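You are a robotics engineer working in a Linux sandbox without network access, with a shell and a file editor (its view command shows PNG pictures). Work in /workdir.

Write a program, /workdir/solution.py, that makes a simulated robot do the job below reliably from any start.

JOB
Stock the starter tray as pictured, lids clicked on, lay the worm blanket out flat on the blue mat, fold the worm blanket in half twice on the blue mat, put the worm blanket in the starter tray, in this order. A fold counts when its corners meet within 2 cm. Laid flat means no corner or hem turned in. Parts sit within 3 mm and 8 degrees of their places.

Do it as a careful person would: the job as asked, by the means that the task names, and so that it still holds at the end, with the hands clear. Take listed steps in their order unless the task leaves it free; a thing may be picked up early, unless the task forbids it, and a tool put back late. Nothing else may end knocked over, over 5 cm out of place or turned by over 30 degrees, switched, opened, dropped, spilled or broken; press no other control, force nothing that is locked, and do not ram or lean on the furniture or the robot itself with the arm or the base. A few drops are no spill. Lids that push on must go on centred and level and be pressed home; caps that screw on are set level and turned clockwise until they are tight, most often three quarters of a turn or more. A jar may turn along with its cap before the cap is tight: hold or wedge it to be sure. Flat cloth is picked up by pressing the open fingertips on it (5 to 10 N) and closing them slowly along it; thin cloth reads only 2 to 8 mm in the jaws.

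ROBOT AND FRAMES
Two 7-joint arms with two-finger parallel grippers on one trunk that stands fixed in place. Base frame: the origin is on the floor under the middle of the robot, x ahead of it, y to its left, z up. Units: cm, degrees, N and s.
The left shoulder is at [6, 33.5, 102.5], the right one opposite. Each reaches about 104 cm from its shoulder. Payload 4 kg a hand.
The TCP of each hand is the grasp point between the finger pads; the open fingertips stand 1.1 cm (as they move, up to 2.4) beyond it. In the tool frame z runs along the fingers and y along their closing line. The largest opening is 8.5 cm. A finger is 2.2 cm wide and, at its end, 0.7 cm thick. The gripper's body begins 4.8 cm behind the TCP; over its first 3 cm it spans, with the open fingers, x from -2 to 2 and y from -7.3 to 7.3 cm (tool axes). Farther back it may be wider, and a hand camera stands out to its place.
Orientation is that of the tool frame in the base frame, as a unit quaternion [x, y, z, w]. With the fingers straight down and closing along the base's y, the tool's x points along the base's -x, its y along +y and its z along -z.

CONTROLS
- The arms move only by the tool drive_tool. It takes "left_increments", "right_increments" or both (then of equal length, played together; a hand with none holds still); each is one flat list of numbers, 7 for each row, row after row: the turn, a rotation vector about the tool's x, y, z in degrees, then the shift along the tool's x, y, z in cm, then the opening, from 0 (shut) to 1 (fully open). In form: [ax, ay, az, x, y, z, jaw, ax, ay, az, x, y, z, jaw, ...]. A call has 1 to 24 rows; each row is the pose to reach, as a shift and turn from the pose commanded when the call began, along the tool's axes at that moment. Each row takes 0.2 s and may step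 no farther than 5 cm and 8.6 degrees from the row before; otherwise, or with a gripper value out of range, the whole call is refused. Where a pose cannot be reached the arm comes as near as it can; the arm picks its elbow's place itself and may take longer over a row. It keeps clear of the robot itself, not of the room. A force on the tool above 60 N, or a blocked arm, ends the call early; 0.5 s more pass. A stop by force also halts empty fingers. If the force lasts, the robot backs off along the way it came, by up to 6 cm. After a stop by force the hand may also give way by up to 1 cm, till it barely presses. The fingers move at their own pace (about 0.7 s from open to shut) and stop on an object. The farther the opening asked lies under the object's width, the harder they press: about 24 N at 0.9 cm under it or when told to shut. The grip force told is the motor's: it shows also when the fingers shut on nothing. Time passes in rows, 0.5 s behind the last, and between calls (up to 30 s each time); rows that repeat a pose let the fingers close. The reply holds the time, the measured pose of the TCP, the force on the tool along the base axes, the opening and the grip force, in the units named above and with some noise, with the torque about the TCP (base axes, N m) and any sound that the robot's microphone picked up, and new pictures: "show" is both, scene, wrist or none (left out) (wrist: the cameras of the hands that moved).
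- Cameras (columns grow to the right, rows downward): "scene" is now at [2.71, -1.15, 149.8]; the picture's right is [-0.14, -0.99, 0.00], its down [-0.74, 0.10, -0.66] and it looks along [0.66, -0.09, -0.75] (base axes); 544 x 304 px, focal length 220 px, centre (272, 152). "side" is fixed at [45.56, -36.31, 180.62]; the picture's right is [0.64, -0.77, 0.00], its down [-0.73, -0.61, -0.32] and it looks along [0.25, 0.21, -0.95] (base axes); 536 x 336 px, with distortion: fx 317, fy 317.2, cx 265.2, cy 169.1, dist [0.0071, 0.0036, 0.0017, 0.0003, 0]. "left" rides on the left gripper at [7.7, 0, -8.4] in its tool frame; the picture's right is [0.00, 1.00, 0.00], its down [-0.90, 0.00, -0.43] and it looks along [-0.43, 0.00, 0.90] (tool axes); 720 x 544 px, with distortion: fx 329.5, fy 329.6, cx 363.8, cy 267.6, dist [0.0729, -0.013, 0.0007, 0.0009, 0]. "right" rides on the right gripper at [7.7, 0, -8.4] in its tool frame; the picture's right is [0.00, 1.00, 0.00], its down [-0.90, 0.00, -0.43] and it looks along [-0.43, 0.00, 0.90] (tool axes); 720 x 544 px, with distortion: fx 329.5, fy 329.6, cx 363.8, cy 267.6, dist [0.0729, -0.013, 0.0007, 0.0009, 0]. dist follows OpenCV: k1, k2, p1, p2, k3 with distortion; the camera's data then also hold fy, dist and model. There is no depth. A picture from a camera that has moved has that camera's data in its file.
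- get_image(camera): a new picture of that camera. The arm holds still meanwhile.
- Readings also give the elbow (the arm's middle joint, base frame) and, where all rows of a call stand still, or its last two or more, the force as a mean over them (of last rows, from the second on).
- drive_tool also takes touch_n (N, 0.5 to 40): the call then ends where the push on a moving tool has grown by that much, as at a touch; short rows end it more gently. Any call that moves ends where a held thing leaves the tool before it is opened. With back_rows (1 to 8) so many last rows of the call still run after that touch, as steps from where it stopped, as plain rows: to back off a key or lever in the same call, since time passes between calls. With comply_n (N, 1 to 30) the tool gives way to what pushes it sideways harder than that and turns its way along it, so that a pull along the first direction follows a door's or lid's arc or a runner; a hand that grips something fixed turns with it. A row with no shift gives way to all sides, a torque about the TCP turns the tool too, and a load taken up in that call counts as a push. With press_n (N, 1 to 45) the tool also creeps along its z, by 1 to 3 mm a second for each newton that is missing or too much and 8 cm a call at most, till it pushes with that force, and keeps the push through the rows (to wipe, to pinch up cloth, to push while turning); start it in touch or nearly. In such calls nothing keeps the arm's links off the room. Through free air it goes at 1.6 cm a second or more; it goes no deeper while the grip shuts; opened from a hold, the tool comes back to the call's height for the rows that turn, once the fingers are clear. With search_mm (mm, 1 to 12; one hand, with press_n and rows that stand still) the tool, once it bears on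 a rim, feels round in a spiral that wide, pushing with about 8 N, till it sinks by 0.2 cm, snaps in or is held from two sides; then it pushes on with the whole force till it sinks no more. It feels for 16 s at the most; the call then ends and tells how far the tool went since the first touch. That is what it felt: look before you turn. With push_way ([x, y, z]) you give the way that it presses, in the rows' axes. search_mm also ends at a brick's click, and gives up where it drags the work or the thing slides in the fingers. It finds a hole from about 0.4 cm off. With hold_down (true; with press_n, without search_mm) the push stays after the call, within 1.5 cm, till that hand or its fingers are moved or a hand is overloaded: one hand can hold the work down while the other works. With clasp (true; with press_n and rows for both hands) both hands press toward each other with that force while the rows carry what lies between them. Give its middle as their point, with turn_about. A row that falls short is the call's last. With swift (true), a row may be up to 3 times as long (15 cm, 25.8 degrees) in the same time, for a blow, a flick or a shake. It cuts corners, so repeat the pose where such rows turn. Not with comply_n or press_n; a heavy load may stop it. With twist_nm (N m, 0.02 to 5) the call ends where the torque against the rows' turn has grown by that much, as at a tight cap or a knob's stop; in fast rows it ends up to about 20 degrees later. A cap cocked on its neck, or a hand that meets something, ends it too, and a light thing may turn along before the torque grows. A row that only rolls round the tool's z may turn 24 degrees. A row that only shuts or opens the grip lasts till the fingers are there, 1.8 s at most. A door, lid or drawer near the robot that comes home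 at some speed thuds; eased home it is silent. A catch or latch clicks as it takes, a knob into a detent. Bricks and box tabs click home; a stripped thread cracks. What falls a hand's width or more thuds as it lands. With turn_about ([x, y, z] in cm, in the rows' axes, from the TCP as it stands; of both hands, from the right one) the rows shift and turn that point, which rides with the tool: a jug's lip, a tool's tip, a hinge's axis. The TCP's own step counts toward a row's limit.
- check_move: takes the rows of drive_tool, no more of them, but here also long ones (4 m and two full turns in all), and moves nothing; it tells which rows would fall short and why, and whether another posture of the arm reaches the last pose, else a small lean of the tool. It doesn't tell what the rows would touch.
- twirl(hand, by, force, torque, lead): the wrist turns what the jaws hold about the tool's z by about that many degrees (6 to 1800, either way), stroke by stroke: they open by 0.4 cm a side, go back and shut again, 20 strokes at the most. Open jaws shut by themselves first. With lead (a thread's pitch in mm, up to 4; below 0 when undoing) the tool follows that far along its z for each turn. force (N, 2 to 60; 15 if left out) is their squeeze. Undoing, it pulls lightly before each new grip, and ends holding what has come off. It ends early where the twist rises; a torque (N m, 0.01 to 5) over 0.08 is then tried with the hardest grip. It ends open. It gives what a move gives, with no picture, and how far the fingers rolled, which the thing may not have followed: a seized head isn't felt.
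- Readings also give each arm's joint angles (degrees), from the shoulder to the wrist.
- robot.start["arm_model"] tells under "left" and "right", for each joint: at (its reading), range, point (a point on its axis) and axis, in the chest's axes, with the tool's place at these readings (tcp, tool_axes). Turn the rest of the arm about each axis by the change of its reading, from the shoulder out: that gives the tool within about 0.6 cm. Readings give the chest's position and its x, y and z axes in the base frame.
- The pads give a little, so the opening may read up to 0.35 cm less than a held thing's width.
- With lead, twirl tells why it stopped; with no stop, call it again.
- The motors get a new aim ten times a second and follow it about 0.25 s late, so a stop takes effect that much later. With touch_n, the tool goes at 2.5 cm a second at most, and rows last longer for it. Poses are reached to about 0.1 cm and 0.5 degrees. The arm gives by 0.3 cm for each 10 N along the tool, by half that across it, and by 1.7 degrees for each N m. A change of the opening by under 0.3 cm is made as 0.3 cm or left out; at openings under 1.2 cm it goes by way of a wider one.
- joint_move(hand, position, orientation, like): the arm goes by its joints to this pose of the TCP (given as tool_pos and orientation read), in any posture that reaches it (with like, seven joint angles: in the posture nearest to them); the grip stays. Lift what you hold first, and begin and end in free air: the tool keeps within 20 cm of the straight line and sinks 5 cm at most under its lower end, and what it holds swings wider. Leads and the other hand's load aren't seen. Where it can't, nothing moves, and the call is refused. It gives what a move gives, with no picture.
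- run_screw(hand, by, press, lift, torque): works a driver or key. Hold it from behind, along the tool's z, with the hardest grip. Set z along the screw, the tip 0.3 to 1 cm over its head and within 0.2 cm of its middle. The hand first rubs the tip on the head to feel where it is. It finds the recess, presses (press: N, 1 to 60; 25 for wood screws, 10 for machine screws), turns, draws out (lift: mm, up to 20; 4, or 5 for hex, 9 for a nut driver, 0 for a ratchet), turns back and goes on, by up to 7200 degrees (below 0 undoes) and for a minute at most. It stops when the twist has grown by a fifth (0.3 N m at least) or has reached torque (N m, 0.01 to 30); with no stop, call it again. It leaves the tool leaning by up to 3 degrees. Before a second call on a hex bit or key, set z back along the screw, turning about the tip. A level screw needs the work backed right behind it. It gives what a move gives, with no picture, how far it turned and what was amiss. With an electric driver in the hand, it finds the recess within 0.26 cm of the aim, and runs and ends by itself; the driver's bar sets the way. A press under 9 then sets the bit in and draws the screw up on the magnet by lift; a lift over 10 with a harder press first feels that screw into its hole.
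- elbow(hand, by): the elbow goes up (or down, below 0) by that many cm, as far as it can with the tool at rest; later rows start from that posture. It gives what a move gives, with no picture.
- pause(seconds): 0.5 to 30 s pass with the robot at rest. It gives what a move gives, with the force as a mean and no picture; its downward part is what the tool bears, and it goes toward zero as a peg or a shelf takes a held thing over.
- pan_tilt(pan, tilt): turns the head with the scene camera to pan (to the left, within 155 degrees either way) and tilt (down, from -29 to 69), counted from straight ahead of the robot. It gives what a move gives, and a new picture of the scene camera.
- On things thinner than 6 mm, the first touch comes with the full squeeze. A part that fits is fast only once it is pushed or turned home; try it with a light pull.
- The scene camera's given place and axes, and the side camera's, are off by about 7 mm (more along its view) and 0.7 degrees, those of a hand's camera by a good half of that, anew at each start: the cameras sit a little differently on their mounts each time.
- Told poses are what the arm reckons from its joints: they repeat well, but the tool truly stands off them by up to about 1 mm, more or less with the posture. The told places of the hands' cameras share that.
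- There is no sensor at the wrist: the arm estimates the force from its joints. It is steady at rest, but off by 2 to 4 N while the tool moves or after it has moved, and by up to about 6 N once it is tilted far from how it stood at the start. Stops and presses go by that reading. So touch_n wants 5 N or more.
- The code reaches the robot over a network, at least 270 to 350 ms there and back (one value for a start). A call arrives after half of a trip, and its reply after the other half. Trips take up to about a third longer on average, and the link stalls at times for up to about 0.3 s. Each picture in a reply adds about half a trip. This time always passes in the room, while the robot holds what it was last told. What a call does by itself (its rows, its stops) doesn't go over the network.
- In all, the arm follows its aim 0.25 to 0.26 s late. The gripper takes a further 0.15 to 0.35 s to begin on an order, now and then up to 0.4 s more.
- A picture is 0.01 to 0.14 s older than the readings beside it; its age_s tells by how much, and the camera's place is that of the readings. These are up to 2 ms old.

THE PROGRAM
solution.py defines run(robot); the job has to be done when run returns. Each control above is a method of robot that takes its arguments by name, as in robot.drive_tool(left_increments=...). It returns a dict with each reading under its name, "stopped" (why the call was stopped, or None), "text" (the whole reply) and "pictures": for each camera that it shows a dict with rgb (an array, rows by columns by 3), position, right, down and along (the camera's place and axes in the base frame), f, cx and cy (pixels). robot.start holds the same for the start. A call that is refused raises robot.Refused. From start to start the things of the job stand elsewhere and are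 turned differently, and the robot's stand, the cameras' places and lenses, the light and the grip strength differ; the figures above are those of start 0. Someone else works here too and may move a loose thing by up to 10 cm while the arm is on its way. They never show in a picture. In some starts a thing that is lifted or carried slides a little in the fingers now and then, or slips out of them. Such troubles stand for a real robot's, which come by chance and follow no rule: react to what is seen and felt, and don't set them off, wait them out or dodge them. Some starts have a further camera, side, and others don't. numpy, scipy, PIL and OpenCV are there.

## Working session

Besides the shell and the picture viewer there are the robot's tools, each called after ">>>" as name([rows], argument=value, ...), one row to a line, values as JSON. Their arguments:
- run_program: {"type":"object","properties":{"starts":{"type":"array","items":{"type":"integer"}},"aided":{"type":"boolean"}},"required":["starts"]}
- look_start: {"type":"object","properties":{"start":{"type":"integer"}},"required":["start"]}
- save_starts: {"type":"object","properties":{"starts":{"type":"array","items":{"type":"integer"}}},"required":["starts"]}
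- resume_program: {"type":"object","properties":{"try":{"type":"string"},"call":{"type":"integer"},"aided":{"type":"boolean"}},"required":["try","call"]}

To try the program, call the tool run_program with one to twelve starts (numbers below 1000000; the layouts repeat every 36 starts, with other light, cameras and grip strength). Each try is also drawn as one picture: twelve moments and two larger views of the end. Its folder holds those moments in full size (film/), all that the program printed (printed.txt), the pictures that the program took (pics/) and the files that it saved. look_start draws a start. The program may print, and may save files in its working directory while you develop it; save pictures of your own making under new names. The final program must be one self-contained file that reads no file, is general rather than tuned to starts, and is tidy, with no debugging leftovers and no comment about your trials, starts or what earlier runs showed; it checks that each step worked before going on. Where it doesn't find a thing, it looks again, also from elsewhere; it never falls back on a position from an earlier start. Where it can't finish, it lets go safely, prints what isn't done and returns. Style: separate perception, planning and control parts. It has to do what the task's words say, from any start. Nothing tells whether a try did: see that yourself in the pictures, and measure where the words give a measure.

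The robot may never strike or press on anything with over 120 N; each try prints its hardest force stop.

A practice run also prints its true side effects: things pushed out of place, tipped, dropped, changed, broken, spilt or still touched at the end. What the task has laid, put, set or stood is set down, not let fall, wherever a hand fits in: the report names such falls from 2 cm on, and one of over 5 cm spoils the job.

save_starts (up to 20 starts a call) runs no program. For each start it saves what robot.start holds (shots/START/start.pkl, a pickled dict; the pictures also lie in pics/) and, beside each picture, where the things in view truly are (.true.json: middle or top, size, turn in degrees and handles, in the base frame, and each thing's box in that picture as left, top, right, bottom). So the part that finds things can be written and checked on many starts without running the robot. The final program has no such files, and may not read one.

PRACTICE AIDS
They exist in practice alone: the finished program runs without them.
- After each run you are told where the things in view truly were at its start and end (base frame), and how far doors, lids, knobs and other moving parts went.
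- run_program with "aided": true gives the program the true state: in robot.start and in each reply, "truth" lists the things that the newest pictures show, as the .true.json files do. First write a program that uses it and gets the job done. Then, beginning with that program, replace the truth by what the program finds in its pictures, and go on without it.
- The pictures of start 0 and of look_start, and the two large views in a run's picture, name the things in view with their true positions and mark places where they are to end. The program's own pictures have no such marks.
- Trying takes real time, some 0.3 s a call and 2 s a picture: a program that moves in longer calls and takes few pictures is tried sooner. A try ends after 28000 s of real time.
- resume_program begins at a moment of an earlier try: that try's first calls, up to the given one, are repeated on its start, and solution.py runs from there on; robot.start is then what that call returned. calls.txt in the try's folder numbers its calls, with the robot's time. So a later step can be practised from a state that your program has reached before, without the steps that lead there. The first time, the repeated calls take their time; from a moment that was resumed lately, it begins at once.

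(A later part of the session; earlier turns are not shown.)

View /workdir/v/a.png

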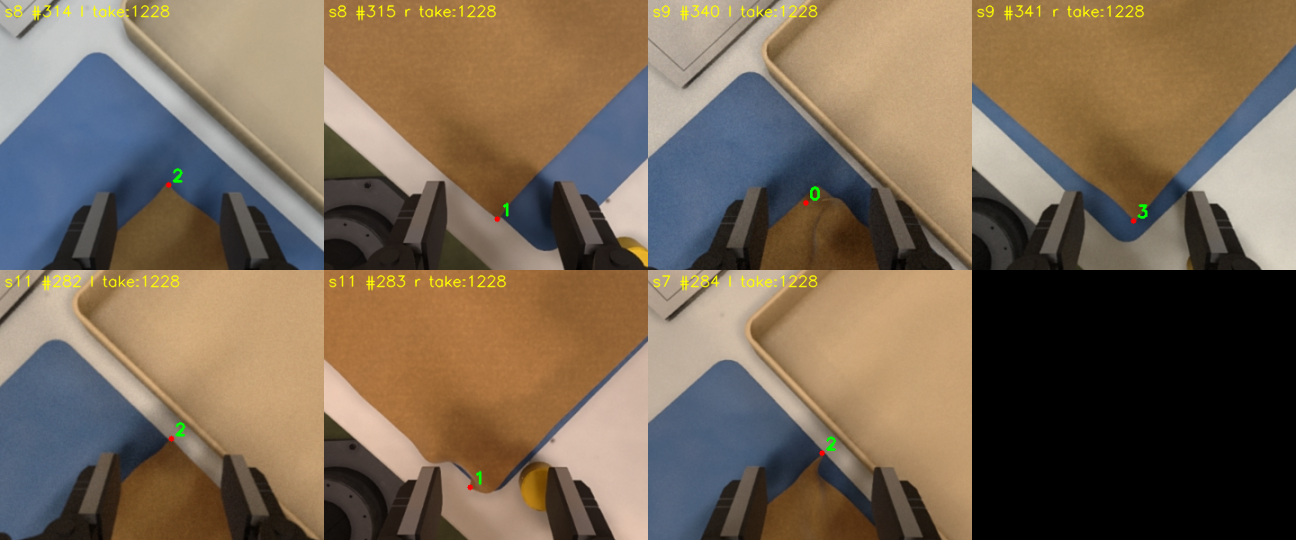

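```bash
cd /workdir && wc -l src/*.py exp/*.py dev/* tools/* 2>/dev/null; ls runs | tail -20
```

```text
    71 src/00_head.py
    85 src/10_camera.py
   190 src/20_parts.py
   186 src/30_cloth.py
   110 src/40_plan.py
   181 src/45_plan_cloth.py
   112 src/50_control.py
   234 src/60_stock.py
   162 src/70_blanket.py
    85 exp/c1.py
    15 exp/e1.py
    20 exp/e2.py
    20 exp/e3.py
    20 exp/e4.py
    39 exp/e5.py
     8 exp/e6.py
    75 exp/e7.py
   124 exp/flat1.py
   103 exp/lib0.py
   166 exp/lib1.py
    12 exp/q1.py
     8 exp/s1.py
     3 dev/build.sh
    21 dev/data.py
     6 dev/load.py
    42 dev/mock.py
     1 dev/mount9.pkl
    62 dev/trace.py
    20 tools/cam.py
    10 tools/cl.py
    16 tools/mont.py
    11 tools/pics.py
    19 tools/show.py
    10 tools/tr.py
  2247 total
009_start6
009_start7
009_start8
009_start9
011_start12
011_start13
012_start12
013_start13
014_start0
014_start1
014_start10
014_start11
014_start2
014_start3
014_start4
014_start5
014_start6
014_start7
014_start8
014_start9
```

```bash
cd /workdir && cat src/00_head.py src/10_camera.py src/20_parts.py
```

```text
"""Stock the starter tray, then lay out, fold twice and pack the worm blanket.

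Parts of this file: geometry, perception (pictures in, places out), planning (places in,
poses out), control (poses in, robot calls out) and the job's steps.
Units are cm, degrees and N; places are in the robot's base frame.
"""
from dataclasses import dataclass, replace
from itertools import combinations, permutations, product

import cv2
import numpy as np
from scipy.ndimage import map_coordinates
from scipy.optimize import least_squares
from scipy.spatial.transform import Rotation

# ======================================================================== geometry

UP = np.array([0.0, 0.0, 1.0])
HANDS = ("left", "right")
SIDE = {"left": 1, "right": -1}
OTHER = {"left": "right", "right": "left"}


def unit(v):
    v = np.asarray(v, float)
    return v / np.maximum(np.linalg.norm(v, axis=-1, keepdims=True), 1e-9)


def dist(a, b):
    return np.linalg.norm(np.asarray(a, float) - np.asarray(b, float), axis=-1)


def heading(v):
    return np.degrees(np.arctan2(v[1], v[0]))


def way(angle):
    return np.array([np.cos(np.radians(angle)), np.sin(np.radians(angle))])


def wrap(angle, period=360):
    return (angle + period / 2) % period - period / 2


def square(v):
    """v turned a quarter to the left."""
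    return np.array([-v[1], v[0]])


def cross2(a, b):
    return a[..., 0] * b[..., 1] - a[..., 1] * b[..., 0]


def xyz(p, z):
    """The point, or the points, p at height z."""
    p = np.asarray(p, float)
    return np.concatenate([p[..., :2], np.full(p.shape[:-1] + (1,), z, float)], axis=-1)


def turn(axis, angle):
    return Rotation.from_rotvec(np.radians(angle) * unit(axis)).as_matrix()


def ramp(x, low, high):
    """0 at low, 1 at high, linear in between."""
    return np.clip((x - low) / (high - low), 0, 1)


def grid(xs, ys):
    return np.stack(np.meshgrid(xs, ys, indexing="ij"), axis=-1)

# ======================================================================== perception: pictures

# Hue window and least saturation of each paint, in a picture balanced on the white table.
PAINTS = {"red": (-18, 16, 0.40), "yellow": (39, 70, 0.48), "green": (95, 170, 0.25),
          "blue": (195, 235, 0.25), "brown": (5, 36, 0.38)}


class View:
    """One picture with the camera that took it."""

    def __init__(self, picture, mount=None, cast=None):
        self.raw = np.asarray(picture["rgb"], np.float32)
        self.told_place = np.array(picture["position"], float)
        self.told_axes = np.array([picture[k] for k in ("right", "down", "along")], float).T
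        self.focal = np.array([picture["f"], picture.get("fy", picture["f"])])
        self.centre = np.array([picture["cx"], picture["cy"]])
        self.lens = np.array(picture.get("dist", np.zeros(5)), float)
        self.remount(np.zeros(6) if mount is None else mount)
        unclipped = self.raw[self.raw.max(axis=2) < 252]
        least = unclipped.min(axis=1)
        low, high = np.percentile(least, [94, 99])
        white = np.median(unclipped[(least >= low) & (least <= high)], axis=0)
        self.cast = white / white.mean() if cast is None else cast
        self.rgb = cv2.GaussianBlur(self.raw / (self.cast * white.mean()).astype(np.float32), (0, 0), 0.7)
        self.hsv = cv2.cvtColor(self.rgb, cv2.COLOR_RGB2HSV)
        self._paints = {}

    def remount(self, mount):
        """Apply the camera's true seat: a shift (cm) and a turn (degrees) in its own axes."""
        self.place = self.told_place + self.told_axes @ mount[:3]
        self.axes = self.told_axes @ Rotation.from_rotvec(np.radians(mount[3:])).as_matrix()

    def project(self, points):
        q = (np.asarray(points, float) - self.place) @ self.axes
        depth = np.maximum(q[..., 2], 0.1)
        x, y = q[..., 0] / depth, q[..., 1] / depth
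        r = np.minimum(x * x + y * y, 3)
        k1, k2, p1, p2, k3 = self.lens
        gain = 1 + r * (k1 + r * (k2 + r * k3))
        bent = np.stack([x * gain + 2 * p1 * x * y + p2 * (r + 2 * x * x),
                         y * gain + p1 * (r + 2 * y * y) + 2 * p2 * x * y], axis=-1)
        return bent * self.focal + self.centre

    def sample(self, image, uv):
        """The image at the pixel places uv; zero outside the picture."""
        at = [uv[..., 1], uv[..., 0]]
        if image.ndim == 2:
            return map_coordinates(image, at, order=1)
        return np.stack([map_coordinates(image[..., k], at, order=1) for k in range(3)], axis=-1)

    def shows(self, uv, margin=3):
        size = np.array(self.raw.shape[1::-1])
        return ((uv >= margin) & (uv < size - margin)).all(axis=-1)

    def paint(self, name):
        """How much each pixel looks like that paint, from 0 to 1."""
        if name not in self._paints:
            hue, saturation, value = np.moveaxis(self.hsv, -1, 0)
            if name == "white":
                like = ramp(saturation, 0.36, 0.22)
            else:
                low, high, least = PAINTS[name]
                off = np.abs(wrap(hue - (low + high) / 2)) - (high - low) / 2
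                like = ramp(off, 3, -3) * ramp(saturation, least - 0.06, least + 0.06) * ramp(value, 0.06, 0.12)
            self._paints[name] = like.astype(np.float32)
        return self._paints[name]

    def contrast(self, uv, normal, reach=1.2):
        """Colour difference across the pixel places uv, along their normals."""
        a, b = (np.sqrt(self.sample(self.rgb, uv + s * reach * normal) + 0.02) for s in (1, -1))
        return dist(a, b) * self.shows(uv)

    def edges(self, uv, normal, span):
        """The sharpest colour step within span pixels of each place; also its strength."""
        steps = np.arange(-span, span + 0.01, 0.2)
        line = uv[:, None] + normal[:, None] * steps[:, None]
        a, b = (self.sample(self.rgb, line + s * 0.7 * normal[:, None]) for s in (1, -1))
        slope = dist(a, b)
        peak = np.zeros_like(slope, bool)
        peak[:, 1:-1] = (slope[:, 1:-1] >= slope[:, :-2]) & (slope[:, 1:-1] > slope[:, 2:])
        merit = slope * peak * np.exp(-0.5 * (steps / (0.6 * span)) ** 2)
        best = merit.argmax(axis=1)
        rows = np.arange(len(uv))
        return line[rows, best], (slope * peak)[rows, best] * self.shows(uv, span + 2)

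# ======================================================================== perception: round parts

ANGLES = np.linspace(0, 2 * np.pi, 48, endpoint=False)
CIRCLE = np.stack([np.cos(ANGLES), np.sin(ANGLES), 0 * ANGLES], axis=-1)
TANGENT = np.cross(UP, CIRCLE)


@dataclass(frozen=True)
class Shape:
    """A round thing. Radii and heights count from the middle of its foot."""
    name: str
    radius: float
    height: float
    faces: tuple    # (r0, z0, r1, z1, paint) going up the outside; paint None is the thing's own colour
    rims: tuple     # (r, z) of edges that show from above, unless a higher one hides them
    bands: tuple    # (r, z) of edges that show on the side facing the camera


RING = Shape("ring", 2.26, 1.35, ((2.2, 1.35, 1.94, 1.35, None),), ((2.26, 1.35), (1.88, 1.35)), ())
JAR = Shape("jar", 1.8, 5.5,
            ((1.8, 0.3, 1.8, 1.4, "white"), (1.8, 1.85, 1.8, 3.5, None), (1.8, 3.9, 1.8, 4.5, "white"),
             (1.55, 4.7, 1.55, 5.4, "white"), (1.4, 5.5, 0.3, 5.5, "white")),
            ((1.42, 5.47), (1.78, 4.52)), ((1.8, 1.68), (1.8, 3.68)))
BOTTLE = Shape("bottle", 1.8, 8.5,
               ((1.8, 1.9, 1.8, 3.6, None), (1.8, 4.1, 1.8, 5.9, "brown"), (1.7, 6.2, 1.0, 7.2, "brown")),
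               ((0.75, 8.5), (1.8, 6.0)), ((1.81, 1.75), (1.81, 3.85)))
LID = Shape("lid", 1.95, 1.4, ((1.95, 0.3, 1.95, 1.3, None), (1.8, 1.35, 0.3, 1.35, None)),
            ((1.92, 1.33),), ((1.95, 0.05),))
CAP = Shape("cap", 1.25, 1.6, ((1.25, 0.3, 1.25, 1.5, None), (1.1, 1.55, 0.2, 1.55, None)),
            ((1.22, 1.52),), ((1.25, 0.05),))

# Each ring takes the container of its own colour, and that takes its matching lid.
KIT = {"green": (JAR, LID), "blue": (JAR, LID), "red": (JAR, LID), "yellow": (BOTTLE, CAP)}
LID_DEPTH = 0.9         # by which a lid that is home overlaps its container
TRAY_FLOOR = 0.35       # above the table
TRAY_WALL = 3.0
RING_PITCH = 5.1


def outline(view, shape, feet, axes=np.eye(3), every=1):
    """Edge points of a shape standing at each of feet, their picture normals, and which of them show."""
    feet = np.asarray(feet, float)[..., None, :]
    spokes, tangents = CIRCLE[::every] @ axes.T, TANGENT[::every] @ axes.T
    points, normals, shown = [], [], []
    for r, z in shape.rims + shape.bands:
        p = feet + r * spokes + z * axes[:, 2]
        step = view.project(p + 0.05 * tangents) - view.project(p)
        sight = unit(view.place - p)
        clear = ((sight * spokes).sum(axis=-1) > 0.12) | ((r, z) in shape.rims)
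        for wide, high in shape.rims:
            if high > z:
                passing = p + sight * ((high - z) / (sight @ axes[:, 2]))[..., None]
                clear &= dist(passing, feet + high * axes[:, 2]) > wide + 0.08
        points.append(p)
        normals.append(unit(step[..., ::-1] * [1, -1]))
        shown.append(clear)
    return np.concatenate(points, -2), np.concatenate(normals, -2), np.concatenate(shown, -1)


def edge_score(view, shape, feet, axes=np.eye(3), every=1):
    """How well the picture's edges follow the shape's, from 0 to 1."""
    points, normals, shown = outline(view, shape, feet, axes, every)
    contrast = view.contrast(view.project(points), normals)
    return (contrast / (contrast + 0.06) * shown).sum(axis=-1) / shown.sum(axis=-1)


def paint_score(view, shape, colour, feet, axes=np.eye(3)):
    """How well the picture's colours agree with the shape's, from 0 to 1."""
    feet = np.asarray(feet, float)[..., None, :]
    spokes = CIRCLE[::3] @ axes.T
    sums = {}
    for r0, z0, r1, z1, paint in shape.faces:
        normal = unit((z1 - z0) * spokes + (r0 - r1) * axes[:, 2])
        for t in (0.15, 0.85):
            p = feet + (r0 + t * (r1 - r0)) * spokes + (z0 + t * (z1 - z0)) * axes[:, 2]
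            weight = np.maximum((unit(view.place - p) * normal).sum(axis=-1), 0)
            like = view.sample(view.paint(paint or colour), view.project(p))
            hit, total = sums.get(paint, (0, 0))
            sums[paint] = hit + (like * weight).sum(axis=-1), total + weight.sum(axis=-1)
    return np.prod([hit / (total + 0.3) for hit, total in sums.values()], axis=0)


def match(view, shape, colour, feet, axes=np.eye(3)):
    return paint_score(view, shape, colour, feet, axes) * edge_score(view, shape, feet, axes, every=2)


def box(centre, reach, step):
    """Grid points round centre; reach gives the half extent along each axis."""
    spans = [np.arange(-r, r + 1e-6, step) for r in reach]
    return np.asarray(centre, float) + np.array(list(product(*spans)))


def best_of(score, places):
    values = score(places)
    return places[values.argmax()], values.max()


def sweep(view, shape, colour, z, region):
    """Best match anywhere in region (x0, x1, y0, y1) for a shape with its foot at z: (foot, score)."""
    feet = xyz(grid(np.arange(*region[:2], 0.25), np.arange(*region[2:], 0.25)).reshape(-1, 2), z)
    r0, z0, r1, z1, _ = next(face for face in shape.faces if face[4] is None)
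    toward = unit(xyz(view.place - feet, 0))
    probe = view.project(feet + (r0 + r1) / 2 * toward + (z0 + z1) / 2 * UP)
    feet = feet[view.sample(view.paint(colour), probe) > 0.4]
    if not len(feet):
        return None, 0.0
    values = np.concatenate([match(view, shape, colour, part) for part in np.array_split(feet, len(feet) // 3000 + 1)])
    return best_of(lambda p: match(view, shape, colour, p), box(feet[values.argmax()], (0.3, 0.3, 0), 0.1))


def edge_marks(view, shape, foot, axes=np.eye(3), span=2.2):
    """Picture edges near the shape's: (points from the foot in its axes, pixels found, normals, share found)."""
    points, normals, shown = outline(view, shape, foot, axes)
    pixels, strength = view.edges(view.project(points[shown]), normals[shown], span)
    good = strength > 0.025
    return (points[shown][good] - foot) @ axes, pixels[good], normals[shown][good], good.mean()


def misfit(view, marks, foot, axes=np.eye(3)):
    points, pixels, normals, _ = marks
    return ((view.project(foot + points @ axes.T) - pixels) * normals).sum(axis=-1)


def pin_down(view, shape, guess, reach=1.0):
    """Exact foot of an upright shape near guess, at the same height, and the share of its edges seen."""
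    foot, _ = best_of(lambda p: edge_score(view, shape, p, every=2), box(guess, (reach, reach, 0), 0.07))
    for span in (2.6, 2.0):
        marks = edge_marks(view, shape, foot, span=span)
        if marks[3] < 0.3:
            return foot, 0.0
        fit = least_squares(lambda p: misfit(view, marks, xyz(p, foot[2])), foot[:2], loss="soft_l1", f_scale=0.4)
        foot = xyz(fit.x, foot[2])
    return foot, marks[3] * np.mean(np.abs(fit.fun) < 1.0)


def sag(view, shape, foot):
    """The foot of a held part, which may have slid down between the fingers."""
    feet = foot + np.arange(-1.3, 0.25, 0.05)[:, None] * UP
    return best_of(lambda p: edge_score(view, shape, p) - 0.02 * dist(p, foot), feet)[0]


def refit(old, seen):
    """All of old, moved as a whole onto the three or more of them that were seen again; None if they disagree."""
    for names in [tuple(seen)] * (len(seen) > 3) + list(combinations(seen, 3)):
        a, b = (np.array([places[name] for name in names]) for places in (old, seen))
        da, db = a - a.mean(axis=0), b - b.mean(axis=0)
        spin = turn(UP, np.degrees(np.arctan2(cross2(da, db).sum(), (da * db).sum())))
        if dist(da @ spin.T, db).max() < 0.4:
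            return {name: b.mean(axis=0) + spin @ (place - a.mean(axis=0)) for name, place in old.items()}
    return None


def find_rings(view, z, region):
    """Feet of the four rings, by colour; None unless they stand in an even row."""
    rings = {}
    for colour in KIT:
        rings[colour], score = sweep(view, RING, colour, z, region)
        if score < 0.2:
            return None
    gaps = sorted(dist(a, b) for a, b in combinations(rings.values(), 2))
    return rings if np.allclose(gaps, RING_PITCH * np.array([1, 1, 1, 2, 2, 3]), rtol=0.1) else None


def seat_camera(views, rings):
    """From pictures of the empty rings taken from several sides: the camera's seat and the rings' feet."""
    start = np.array(list(rings.values()))
    seen = []
    for view, (i, colour) in product(views, enumerate(rings)):
        def score(p):
            return match(view, RING, colour, p)
        foot, _ = best_of(score, box(start[i], (1.8, 1.8, 0), 0.15))
        ray = unit(foot + RING.height * UP - view.place)
        foot, quality = best_of(score, np.concatenate([box(foot + k * ray, (0.12, 0.12, 0), 0.06)
                                                       for k in np.arange(-2, 2.1, 0.25)]))
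        if quality > 0.35:
            seen.append((view, i, edge_marks(view, RING, foot)))
    if len({id(view) for view, _, _ in seen}) < 3:
        return None

    def residuals(x):
        for view in views:
            view.remount(x[:6])
        feet = xyz(x[7:].reshape(-1, 2), x[6])
        return np.concatenate([misfit(view, marks, feet[i]) for view, i, marks in seen] + [2 * x[:6]])

    fit = least_squares(residuals, np.r_[np.zeros(6), start[0, 2], start[:, :2].ravel()], loss="soft_l1", f_scale=0.4)
    if np.median(np.abs(fit.fun)) > 0.45:
        return None
    return fit.x[:6], dict(zip(rings, xyz(fit.x[7:].reshape(-1, 2), fit.x[6])))
```

```bash
cd /workdir && cat src/30_cloth.py src/40_plan.py
```

```text
# ======================================================================== perception: mat and blanket

CELL = 0.1                  # of the charts, which show the table from straight above
MAT_THICK = 0.2
LONG, SHORT = 36.3, 26.2    # the blanket's hems


@dataclass
class Mat:
    centre: np.ndarray
    half: np.ndarray        # half its depth and half its width
    angle: float
    z: float

    @property
    def axes(self):
        return np.array([way(self.angle), square(way(self.angle))])

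    def at(self, ahead, left):
        return self.centre + np.array([ahead, left]) @ self.axes

    def margin(self, p):
        """How far inside the mat's border p lies."""
        return (self.half - np.abs((p[..., :2] - self.centre) @ self.axes.T)).min(axis=-1)

    def border(self):
        """Points along the straight parts of the border, and the outward ways there."""
        runs = np.linspace(-0.88, 0.88, 30)
        sides = [(s, t, s, 0) for s in (1, -1) for t in runs] + [(t, s, 0, s) for s in (1, -1) for t in runs]
        sides = np.array(sides)
        return xyz(self.centre + (sides[:, :2] * self.half) @ self.axes, self.z), xyz(sides[:, 2:] @ self.axes, 0)


def chart_places(low, high):
    return grid(np.arange(low[0], high[0], CELL), np.arange(low[1], high[1], CELL))


def patches(mask, places):
    """Outlines of the patches of a chart, the largest first."""
    mask = cv2.morphologyEx(mask.astype(np.uint8), cv2.MORPH_OPEN, np.ones((3, 3)))
    contours = sorted(cv2.findContours(mask, cv2.RETR_EXTERNAL, cv2.CHAIN_APPROX_NONE)[0], key=cv2.contourArea)
    return [places[c[:, 0, 1], c[:, 0, 0]] for c in reversed(contours)]


def area(polygon):
    """Positive for a polygon that runs counterclockwise."""
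    return cross2(polygon, np.roll(polygon, -1, axis=0)).sum() / 2


def find_mat(view, z, region):
    places = chart_places(region[::2], region[1::2])
    blue = view.sample(view.paint("blue"), view.project(xyz(places, z))) > 0.5
    large = [patch for patch in patches(blue, places) if abs(area(patch)) > 60]
    if not large:
        return None
    centre, size, angle = cv2.minAreaRect(np.concatenate(large).astype(np.float32))
    if min(size) < SHORT or max(size) < LONG:
        return None
    size = size if abs(wrap(angle, 180)) <= 45 else size[::-1]
    return Mat(np.array(centre), np.array(size) / 2, wrap(angle, 90), z)


def seat_on_mat(mat, seated, unseated):
    """From the mat's border as a seated camera and another one see it: the exact mat, and the other's seat."""
    def unpack(x):
        for view in unseated:
            view.remount(x[:6])
        return Mat(x[6:8], x[8:10], x[10], mat.z)

    def marks_of(view, points, outward, span):
        uv = view.project(points)
        normals = unit(view.project(points + 0.1 * outward) - uv)
        pixels, strength = view.edges(uv, normals, span)
        inside, outside = (pixels + s * 3 * normals for s in (-1, 1))
        good = ((strength > 0.04) & (view.sample(view.paint("blue"), inside) > 0.5)
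                & (view.sample(view.paint("white"), outside) > 0.5) & (view.sample(view.hsv[..., 2], outside) > 0.45))
        return view, good, pixels[good], normals[good]

    def residuals(x):
        points = unpack(x).border()[0]
        return np.concatenate([((view.project(points[good]) - pixels) * normals).sum(axis=-1)
                               for view, good, pixels, normals in marks] + [2 * x[:6]])

    x = np.r_[np.zeros(6), mat.centre, mat.half, mat.angle]
    for span in (12, 4):
        marks = [marks_of(view, *unpack(x).border(), span) for view in seated + unseated]
        fit = least_squares(residuals, x, loss="soft_l1", f_scale=0.5)
        x = fit.x
    if min(good.sum() for _, good, _, _ in marks) < 25 or np.median(np.abs(fit.fun)) > 0.6:
        return None
    return unpack(x), x[:6]


def blanket_chart(view, mat, places, z):
    """Where the picture shows the blanket's warm colour; the blue mat allows a lower threshold."""
    red, green, blue = np.moveaxis(view.sample(view.rgb, view.project(xyz(places, z))) + 0.01, -1, 0)
    warmth = cv2.GaussianBlur(np.log(red / blue), (0, 0), 0.8)
    return (warmth > np.where(mat.margin(places) > 0.3, 0.14, 0.3)) & (red > 0.98 * green)


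def find_blanket(view, mat, tray):
    """The blanket's outline, leaving out the tray, whose corners are given; None if there is none."""
    z = mat.z + 0.25
    places = chart_places(mat.centre - mat.half - (3, 12), mat.centre + mat.half + (3, 8))
    mask = blanket_chart(view, mat, places, z).astype(np.uint8)
    rim = xyz(tray, mat.z + TRAY_WALL) - view.place
    shade = np.concatenate([tray, (view.place + rim * (z - view.place[2]) / rim[:, 2:])[:, :2]])
    shade = shade + 0.7 * unit(shade - shade.mean(axis=0))
    cv2.fillConvexPoly(mask, cv2.convexHull(np.round((shade - places[0, 0])[:, ::-1] / CELL).astype(np.int32)), 0)
    found = patches(mask, places)
    return Outline(found[0]) if found and abs(area(found[0])) > 60 else None


def find_tip(view, mat, corner, reach=2.2):
    """The outermost point of the blanket near a corner, from close by; None if no corner is there."""
    places = chart_places(corner.place - 4, corner.place + 4)
    found = patches(blanket_chart(view, mat, places, mat.z + 0.3), places)
    if not found:
        return None
    out = (corner.place - found[0]) @ corner.inward - 0.25 * np.abs(cross2(found[0] - corner.place, corner.inward))
    tip = found[0][out > out.max() - 0.2].mean(axis=0) - 0.1 * corner.inward
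    return tip if dist(tip, corner.place) < reach else None


@dataclass
class Corner:
    place: np.ndarray
    inward: np.ndarray      # halfway between its two edges
    flaw: float             # 0 for a sharp right angle with straight edges
    index: int              # along the outline


class Outline:
    """The blanket from above: points running counterclockwise, one CELL apart."""

    def __init__(self, contour):
        ring = cv2.approxPolyDP(contour.astype(np.float32), 0.9 * CELL, True)[:, 0].astype(float)
        ring = ring if area(ring) > 0 else ring[::-1]
        ring = np.concatenate([ring, ring[:1]])
        run = np.r_[0, np.cumsum(dist(ring[1:], ring[:-1]))]
        steps = np.arange(0, run[-1], CELL)
        self.points = np.stack([np.interp(steps, run, ring[:, k]) for k in (0, 1)], axis=-1)
        self.cover = area(self.points) / (LONG * SHORT)
        self.centre = self.points.mean(axis=0)

    def stretch(self, start, stop):
        """The points from one index to another, counterclockwise."""
        count = len(self.points)
        return self.points[np.arange(start, start + (stop - start) % count + 1) % count]

    def corner(self, index):
        place = self.points[index]
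        edges, feet, wobble = [], [], 0
        for part in (self.stretch(index + 8, index + 55), self.stretch(index - 55, index - 8)):
            foot = part.mean(axis=0)
            edge = np.linalg.svd(part - foot, full_matrices=False)[2][0]
            edges.append(edge * np.sign(edge @ (foot - place)))
            feet.append(foot)
            wobble = max(wobble, np.abs(cross2(part - foot, edge)).max())
        inward = unit(square(edges[0]) - square(edges[1]) + edges[0] + edges[1])
        blunt = max(cross2(edges[0], place - feet[0]), 0) + max(cross2(place - feet[1], edges[1]), 0)
        angle = (heading(edges[1]) - heading(edges[0])) % 360
        return Corner(place, inward, abs(angle - 90) / 15 + wobble / 0.25 + blunt / 0.3, index)

    def corners(self):
        """All that sticks out at less than 130 degrees, in order along the outline."""
        back, on = (np.roll(self.points, k, axis=0) - self.points for k in (25, -25))
        angles = np.degrees(np.arctan2(cross2(on, back), (on * back).sum(axis=-1))) % 360
        kept = []
        for index in np.argsort(angles):
            if angles[index] < 130 and all(dist(self.points[index], self.points[k]) > 3 for k in kept):
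                kept.append(index)
        return [self.corner(index) for index in sorted(kept)]

    def farthest(self, place):
        return self.corner(dist(self.points, place).argmax())

    def bulge(self, a, b):
        """How far the outline strays from the straight line between two corners."""
        return np.abs(cross2(self.stretch(a.index, b.index) - a.place, unit(b.place - a.place))).max()

    def frame(self):
        """The four corners of a blanket that lies about square, counterclockwise."""
        angle = cv2.minAreaRect(self.points.astype(np.float32))[2]
        found = [self.corner((self.points @ way(angle + 45 + 90 * k)).argmax()) for k in range(4)]
        return [replace(corner, inward=-way(angle + 45 + 90 * k)) for k, corner in enumerate(found)]
# ======================================================================== planning: the arms

SHOULDER = {"left": np.array([6, 33.5, 102.5]), "right": np.array([6, -33.5, 102.5])}
WRIST_BACK = 31.0       # from the TCP to the middle of the wrist
EASY_REACH = 70.0       # from the shoulder to the middle of the wrist
FULL_OPEN = 8.5
TIP = 2.4               # shut fingertips beyond the TCP
REST = {"left": (52, 32, 104), "right": (52, -22, 104)}
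REST_JOINTS = [0, 15, 0, 95, 0, 55, 0]


def hand_axes(yaw, pitch):
    """Tool axes with the fingers down, leaning by pitch toward the heading yaw, the camera on that side."""
    return Rotation.from_euler("ZYX", [yaw, -pitch, 180], degrees=True).as_matrix()


def tip_length(opening):
    """How far the fingertips stand beyond the TCP."""
    return np.interp(opening, [0, 2, 4, 5, 6, 7, 8.5], [2.4, 2.38, 2.2, 2.03, 1.82, 1.55, 1.1])


def radial(hand, p):
    return heading(np.asarray(p)[:2] - SHOULDER[hand][:2])


def stretch(hand, tcp, axes):
    return dist(tcp - WRIST_BACK * axes[:, 2], SHOULDER[hand])


def least_pitch(hand, tcp, yaw, at_least):
    """The most upright lean at this heading with which the hand reaches tcp easily."""
    for pitch in range(at_least, 61):
        if stretch(hand, tcp, hand_axes(yaw, pitch)) <= EASY_REACH:
            break
    return pitch


# ======================================================================== planning: the kit

@dataclass
class Grip:
    yaw: float
    pitch: float
    offset: np.ndarray      # TCP from the part's foot, for yaw 0
    opening: float

    @property
    def axes(self):
        return hand_axes(self.yaw, self.pitch)

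    def tcp(self, foot):
        return foot + turn(UP, self.yaw) @ self.offset


def finger_hull(opening):
    """Points on the outside of the fingers and their linkage, in tool axes."""
    sections = ((0, 0.7, 1.1), (1.5, 1.1, 1.1), (3, 1.5, 1.3), (4.5, 2.4, 1.4), (6, 3.2, 1.8), (7.5, 3.4, 2.0))
    return np.array([(x, side * y, tip_length(opening) - back)
                     for back, thick, half in sections for x in (-half, 0, half)
                     for y in (opening / 2, opening / 2 + thick) for side in (1, -1)])


def posts(rings, table):
    """The tray's walls as a row of thin posts: (foot, radius, height)."""
    return [(xyz(p, table), 0.2, TRAY_WALL) for a, b in zip(*(np.roll(tray_corners(rings), k, 0) for k in (0, 1)))
            for p in np.linspace(a, b, 30)]


def tray_frame(rings):
    """Middle of the row of rings, the way along the row and the way from it into the big bay."""
    feet = np.array(list(rings.values()))[:, :2]
    middle = feet.mean(axis=0)
    along = np.linalg.svd(feet - middle)[2][0]
    along = along * np.sign(along[0])
    return middle, along, np.array([-along[1], along[0]])


def tray_corners(rings):
    middle, along, inward = tray_frame(rings)
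    return np.array([middle + a * along + b * inward for a, b in ((-10.75, -3.2), (10.75, -3.2), (10.75, 29.8), (-10.75, 29.8))])


def seat_height(colour, level):
    """Height of a seated part's foot over its ring's; level 0 is the container, level 1 its lid."""
    return level * (KIT[colour][0].height - LID_DEPTH)


def plan_grip(shape, foot, ring, obstacles):
    """A grip that keeps clear of the obstacles and still reaches the ring with the part upright."""
    pitch = least_pitch("right", ring + 15 * UP, 0, 15)
    lowest = {JAR: 2.9, BOTTLE: 3.9}.get(shape, 0.3)
    tips = np.array([0.25, 0, lowest + 1.1 * np.sin(np.radians(pitch))])
    offset = tips - tip_length(2 * shape.radius) * hand_axes(0, pitch)[:, 2]
    opening = 2 * shape.radius + 1.4

    def merit(grip):
        hull = grip.tcp(foot) + finger_hull(opening) @ grip.axes.T
        room = min([1.2] + [np.maximum(dist(hull[:, :2], p[:2]) - r, hull[:, 2] - p[2] - h).min() for p, r, h in obstacles])
        too_far = max(stretch("right", grip.tcp(foot) + 8 * UP, grip.axes) - EASY_REACH, 0)
        return room - too_far - 0.003 * abs(grip.yaw - radial("right", foot))

    return max((Grip(yaw, pitch, offset, opening) for yaw in range(-90, 101, 5)), key=merit)


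def carry_height(a, b, obstacles):
    """Height at which a foot carried from a to b passes over the obstacles."""
    path = np.linspace(a[:2], b[:2], 40)
    tops = [p[2] + h for p, r, h in obstacles if dist(path, p[:2]).min() < r + 4.0]
    return max(tops + [a[2], b[2]]) + 1.2
```

```bash
cd /workdir && cat src/45_plan_cloth.py src/50_control.py
```

```text
# ======================================================================== planning: the blanket

TOE = np.array([-1.1, 0, TIP])      # the edge of the leaning fingertips that touches first, in tool axes
LEAN = 20                           # of the fingers, wherever the reach allows it


def toe_axes(hand, toe, yaw, pitch=LEAN):
    """The tool axes nearest to yaw and pitch that keep the toe in easy reach, and how far off they are."""
    yaws, pitches = grid(wrap(radial(hand, toe) - yaw) * np.linspace(0, 1, 31), np.arange(0, 66 - pitch)).reshape(-1, 2).T
    angles = np.stack([yaw + yaws, -pitch - pitches, np.full_like(yaws, 180)], axis=-1)
    axes = Rotation.from_euler("ZYX", angles, degrees=True).as_matrix()
    beyond = dist(toe - axes @ (TOE + WRIST_BACK * UP), SHOULDER[hand]) - EASY_REACH
    strain = np.hypot(yaws, pitches) + 50 * np.maximum(beyond, 0) + np.maximum(np.abs(wrap(yaw + yaws - radial(hand, toe))) - 100, 0) * 5
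    return axes[strain.argmin()], strain.min()


def toe_pose(hand, toe, yaw, pitch=LEAN, jaw=None):
    axes = toe_axes(hand, toe, yaw, pitch)[0]
    return toe - axes @ TOE, axes, jaw


@dataclass
class Pinch:
    """The fingers close across a corner, so that it rises between them as a ridge."""
    corner: Corner
    axes: np.ndarray
    depth: float
    opening: float
    strain: float

    @property
    def toe(self):
        return self.corner.place + self.depth * self.corner.inward

    @property
    def yaw(self):
        return heading(self.axes[:, 0])

    def pose(self, z):
        return xyz(self.toe, z) - self.axes @ [TOE[0], 0, tip_length(self.opening)], self.axes, self.opening


def plan_pinch(hand, corner, z, depth=1.5, opening=4.4):
    """The easier of the two ways to take a corner: the fingers leaning into it, or out of it."""
    ways = []
    for sign in (1, -1):
        deep = depth - 0.4 * sign
        axes, strain = toe_axes(hand, xyz(corner.place + deep * corner.inward, z), heading(sign * corner.inward))
        ways.append(Pinch(corner, axes, deep, opening, strain))
    return min(ways, key=lambda pinch: pinch.strain)


def clearance(pinch, z, obstacles):
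    """Room between the open fingers and the obstacles."""
    tcp, axes, opening = pinch.pose(z)
    hull = tcp + finger_hull(opening) @ axes.T
    return min(np.maximum(dist(hull[:, :2], p[:2]) - r, hull[:, 2] - p[2] - h).min() for p, r, h in obstacles)


@dataclass
class Bar:
    """Two toes with a hem between them. The angle is that of the way from the right toe to the left."""
    middle: np.ndarray
    angle: float
    span: float

    @classmethod
    def between(cls, toes):
        across = (toes["left"] - toes["right"])[:2]
        return cls((toes["left"] + toes["right"]) / 2, heading(across), np.linalg.norm(across))

    def toe(self, hand):
        return self.middle + xyz(SIDE[hand] * self.span / 2 * way(self.angle), 0)

    def toward(self, other, share):
        return Bar(self.middle + share * (other.middle - self.middle),
                   self.angle + share * wrap(other.angle - self.angle), self.span + share * (other.span - self.span))


def bar_paths(bars, yaws):
    """Poses that take both toes through the bars; the hands' yaws count from the bar's angle."""
    steps = [a.toward(b, share) for a, b in zip(bars, bars[1:])
             for count in [int(max(dist(a.toe(hand), b.toe(hand)) for hand in HANDS) // 9) + 1]
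             for share in np.arange(1, count + 1) / count]
    return {hand: [toe_pose(hand, bar.toe(hand), bar.angle + yaws[hand]) for bar in steps]
            for hand in HANDS}


def plan_spreading(mat, held, hem, body):
    """Bars that lift a hem till the blanket hangs free, and those that then draw it out over the mat.

    body is 1 if the blanket lies to the left of the way from the right toe to the left one, else -1.
    """
    drop = LONG + SHORT - hem
    angle = mat.angle + (90 if hem == LONG else 0)
    back = body * square(way(angle))
    centre = mat.at(-3.7, -0.5 - (1.0 * body if hem == SHORT else 0))
    span = min(held.span + 1.0, hem - 1.8)
    over = centre + back * (drop / 2 + (3.5 if hem == SHORT else 4.5))
    end = centre - back * (drop / 2 - 1.1)

    def bar(place, height):
        return Bar(xyz(place, mat.z + height), angle, span)

    half_way = replace(held, middle=xyz((held.middle[:2] + centre) / 2, mat.z + 0.6 * drop))
    lifting = [held, half_way, bar(centre, drop + 2), bar(over, drop + 2)]
    laying = [lifting[-1], bar(over, drop - 2), bar(end + 4 * back, 3), bar(end, 0.5)]
    return lifting, laying


@dataclass
class Hem:
    """A hem that the two hands can take by its ends."""
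    pinches: dict
    length: float
    body: int
    cost: float


def plan_hems(outline, mat, obstacles):
    """The hems that lie open to view, the most promising first."""
    hems = []
    for a, b in permutations([corner for corner in outline.corners() if corner.flaw < 6], 2):
        seen = dist(a.place, b.place)
        length = LONG if seen > (LONG + SHORT) / 2 - 1.5 else SHORT
        if not length - 6 < seen < length + 2.5 or outline.bulge(a, b) > 3.5:
            continue
        for left, right, body in ((b, a, 1), (a, b, -1)):
            pinches = {"left": plan_pinch("left", left, mat.z), "right": plan_pinch("right", right, mat.z)}
            turning = abs(wrap(heading(left.place - right.place) - mat.angle - (90 if length == LONG else 0)))
            if abs(wrap(heading(left.place - right.place) - 50)) > 85 or turning > 110:
                continue
            if min(clearance(pinch, mat.z, obstacles) for pinch in pinches.values()) < 0.2:
                continue
            strain = max(pinch.strain for pinch in pinches.values())
            if strain < 45:
                cost = a.flaw + b.flaw + max(length - seen, 0) + outline.bulge(a, b) + strain / 30
                hems.append(Hem(pinches, length, body, cost))
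    return sorted(hems, key=lambda hem: hem.cost)


def plan_fold(toes, yaws, goals, turns):
    """Poses that take each toe over an arch to its goal, turning the hand on the way."""
    reach = np.mean([dist(toes[hand], goals[hand]) for hand in HANDS])
    shares = np.linspace(0, 1, int(reach / 2.5))[1:]
    return {hand: [toe_pose(hand, toes[hand] + t * (goals[hand] - toes[hand]) + (reach / 2 - 1.5) * np.sin(np.pi * t) * UP,
                            yaws[hand] + turns[hand] * ramp(t, 0.2, 0.9)) for t in shares] for hand in HANDS}


def plan_first_pinch(outline, z, obstacles):
    """The hand and its pinch for a heap: what sticks out far and looks most like a corner."""
    farthest = outline.farthest(outline.centre)
    reach = dist(farthest.place, outline.centre)
    options = [(hand, plan_pinch(hand, replace(corner, flaw=corner.flaw + 4), z, 1.6, 5))
               for corner in outline.corners() + [farthest] for hand in HANDS]

    def cost(option):
        pinch = option[1]
        return (min(pinch.corner.flaw, 12) + 12 * (1 - dist(pinch.corner.place, outline.centre) / reach)
                + pinch.strain / 12 + 100 * (clearance(pinch, z, obstacles) < 0.2))

    return min(options, key=cost)


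def plan_doubling(mat, held):
    """Bars that lift the blanket by its diagonal, and those that lay it down with the diagonal in front."""
    span = min(held.span + 0.3, 41.3)

    def bar(ahead, left, height, slack=0):
        return Bar(xyz(mat.at(ahead, left), mat.z + height), mat.angle + 90, span - slack)

    lifting = [held, bar(-9.5, -4.5, 14, 1), bar(4.5, -1.5, 27)]
    return lifting, [lifting[-1], bar(5.5, -1.5, 22), bar(-10.5, -3.5, 5), bar(-15.5, -3.5, 1.5)]


def plan_next_corner(outline, toe):
    """The corner of the doubled blanket that lies a short hem away from the one held at toe."""
    corners = [corner for corner in outline.corners()
               if SHORT - 8 < dist(corner.place, toe) < SHORT + 2 and corner.place[0] > toe[0] + 10]
    return min(corners, key=lambda corner: corner.flaw + 0.3 * abs(dist(corner.place, toe) - SHORT + 1), default=None)
# ======================================================================== control

class Trouble(Exception):
    """A step did not go as planned; it may be tried again."""


class Arms:
    """Straight-line moves and pictures. A pose is (TCP, tool axes, opening in cm); None keeps a value."""

    def __init__(self, robot):
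        self.robot = robot
        self.state = robot.start
        self.jaw = {hand: min(FULL_OPEN, self.width(hand)) for hand in HANDS}
        self.mount = {hand: np.zeros(6) for hand in HANDS}
        self.cast = {}
        self.snaps = 0

    def tcp(self, hand):
        return np.array(self.state[hand + "_tool_pos"], float)

    def axes(self, hand):
        return Rotation.from_quat(self.state[hand + "_orientation"]).as_matrix()

    def toe(self, hand):
        return self.tcp(hand) + self.axes(hand) @ TOE

    def yaw(self, hand):
        return heading(self.axes(hand)[:, 0])

    def width(self, hand):
        return self.state[hand + "_gripper_width"]

    def look(self, hand, close=False):
        """A close look may show nothing white, so it takes the colour cast of the camera's first picture."""
        picture = self.robot.get_image(camera=hand)["pictures"][hand]
        view = View(picture, self.mount[hand], self.cast.get(hand) if close else None)
        self.cast.setdefault(hand, view.cast)
        return view

    def unwind(self, hand):
        """Go to the resting pose by the joints, into the posture that all other moves start from."""
        orientation = Rotation.from_matrix(hand_axes(0, 15)).as_quat()
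        self.state = self.robot.joint_move(hand=hand, position=list(REST[hand]), orientation=orientation.tolist(),
                                           like=REST_JOINTS)

    def rest(self, *hands):
        self.move({hand: [(REST[hand], hand_axes(0, 15), FULL_OPEN)] for hand in hands})

    def go(self, hand, tcp=None, axes=None, jaw=None, **options):
        return self.move({hand: [(tcp, axes, jaw)]}, **options)

    def rise(self, hands, by, **options):
        return self.move({hand: [(self.tcp(hand) + by * UP, None, None)] for hand in hands}, **options)

    def move(self, paths, step=4.5, least_rows=1, hold=0, **options):
        """Take each hand through its poses, all in step. Returns why a guarded move stopped, or None."""
        rows = {hand: [] for hand in paths}
        now = {hand: (self.tcp(hand), self.axes(hand), self.jaw[hand]) for hand in paths}
        for goals in zip(*paths.values()):
            legs = {}
            for hand, goal in zip(paths, goals):
                p0, axes0, jaw0 = now[hand]
                now[hand] = p, axes, jaw = [old if new is None else new for old, new in zip(now[hand], goal)]
                legs[hand] = p0, np.subtract(p, p0), axes0, Rotation.from_matrix(axes0.T @ axes).as_rotvec(), jaw0, jaw - jaw0
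            count = int(np.ceil(max([least_rows] + [max(np.linalg.norm(leg[1]) / step, np.degrees(np.linalg.norm(leg[3])) / 7.5)
                                                    for leg in legs.values()])))
            for hand, (p0, shift, axes0, spin, jaw0, opening) in legs.items():
                rows[hand] += [(p0 + t * shift, axes0 @ Rotation.from_rotvec(t * spin).as_matrix(), jaw0 + t * opening)
                               for t in np.arange(1, count + 1) / count]
        rows = {hand: poses + poses[-1:] * hold for hand, poses in rows.items()}
        total = len(next(iter(rows.values())))
        for chunk in np.array_split(np.arange(total), (total + 23) // 24):
            stopped = self._drive({hand: [poses[i] for i in chunk] for hand, poses in rows.items()}, options)
            if stopped:
                return stopped
        return None

    def can_move(self, paths):
        """Whether the hands would reach all these poses without the arms meeting."""
        rows = {hand: [(p, axes, 0) for p, axes, _ in poses] for hand, poses in paths.items()}
        try:
            return "fall short" not in self.robot.check_move(**self._increments(rows))["text"]
        except self.robot.Refused:
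            return False

    def _increments(self, rows):
        return {hand + "_increments": [
            float(v) for p, axes, jaw in poses
            for v in (*Rotation.from_matrix(self.axes(hand).T @ axes).as_rotvec(degrees=True),
                      *(self.axes(hand).T @ (p - self.tcp(hand))), np.clip(jaw / FULL_OPEN, 0, 1))]
            for hand, poses in rows.items()}

    def _drive(self, rows, options):
        try:
            self.state = self.robot.drive_tool(**self._increments(rows), **options)
        except self.robot.Refused as refusal:
            raise Trouble(f"a move was refused: {refusal}") from refusal
        self.jaw.update({hand: poses[-1][2] for hand, poses in rows.items()})
        self.snaps += "heard: snap" in self.state["text"]
        stopped = self.state["stopped"]
        if stopped and any(word in stopped for word in ("left the tool", "passed its limit", "blocked")):
            raise Trouble(stopped.split(";")[0])
        return stopped

    def grip(self, hands, jaw, **options):
        return self.move({hand: [(None, None, jaw)] for hand in hands}, **options)

    def press_down(self, hands, force, rows, jaw=None, **options):
        """Push straight down with that force, whatever the lean of the hands."""
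        down = unit(sum(self.axes(hand).T @ -UP for hand in hands))
        return self.grip(hands, jaw, least_rows=rows, press_n=force, push_way=down.tolist(), **options)
```

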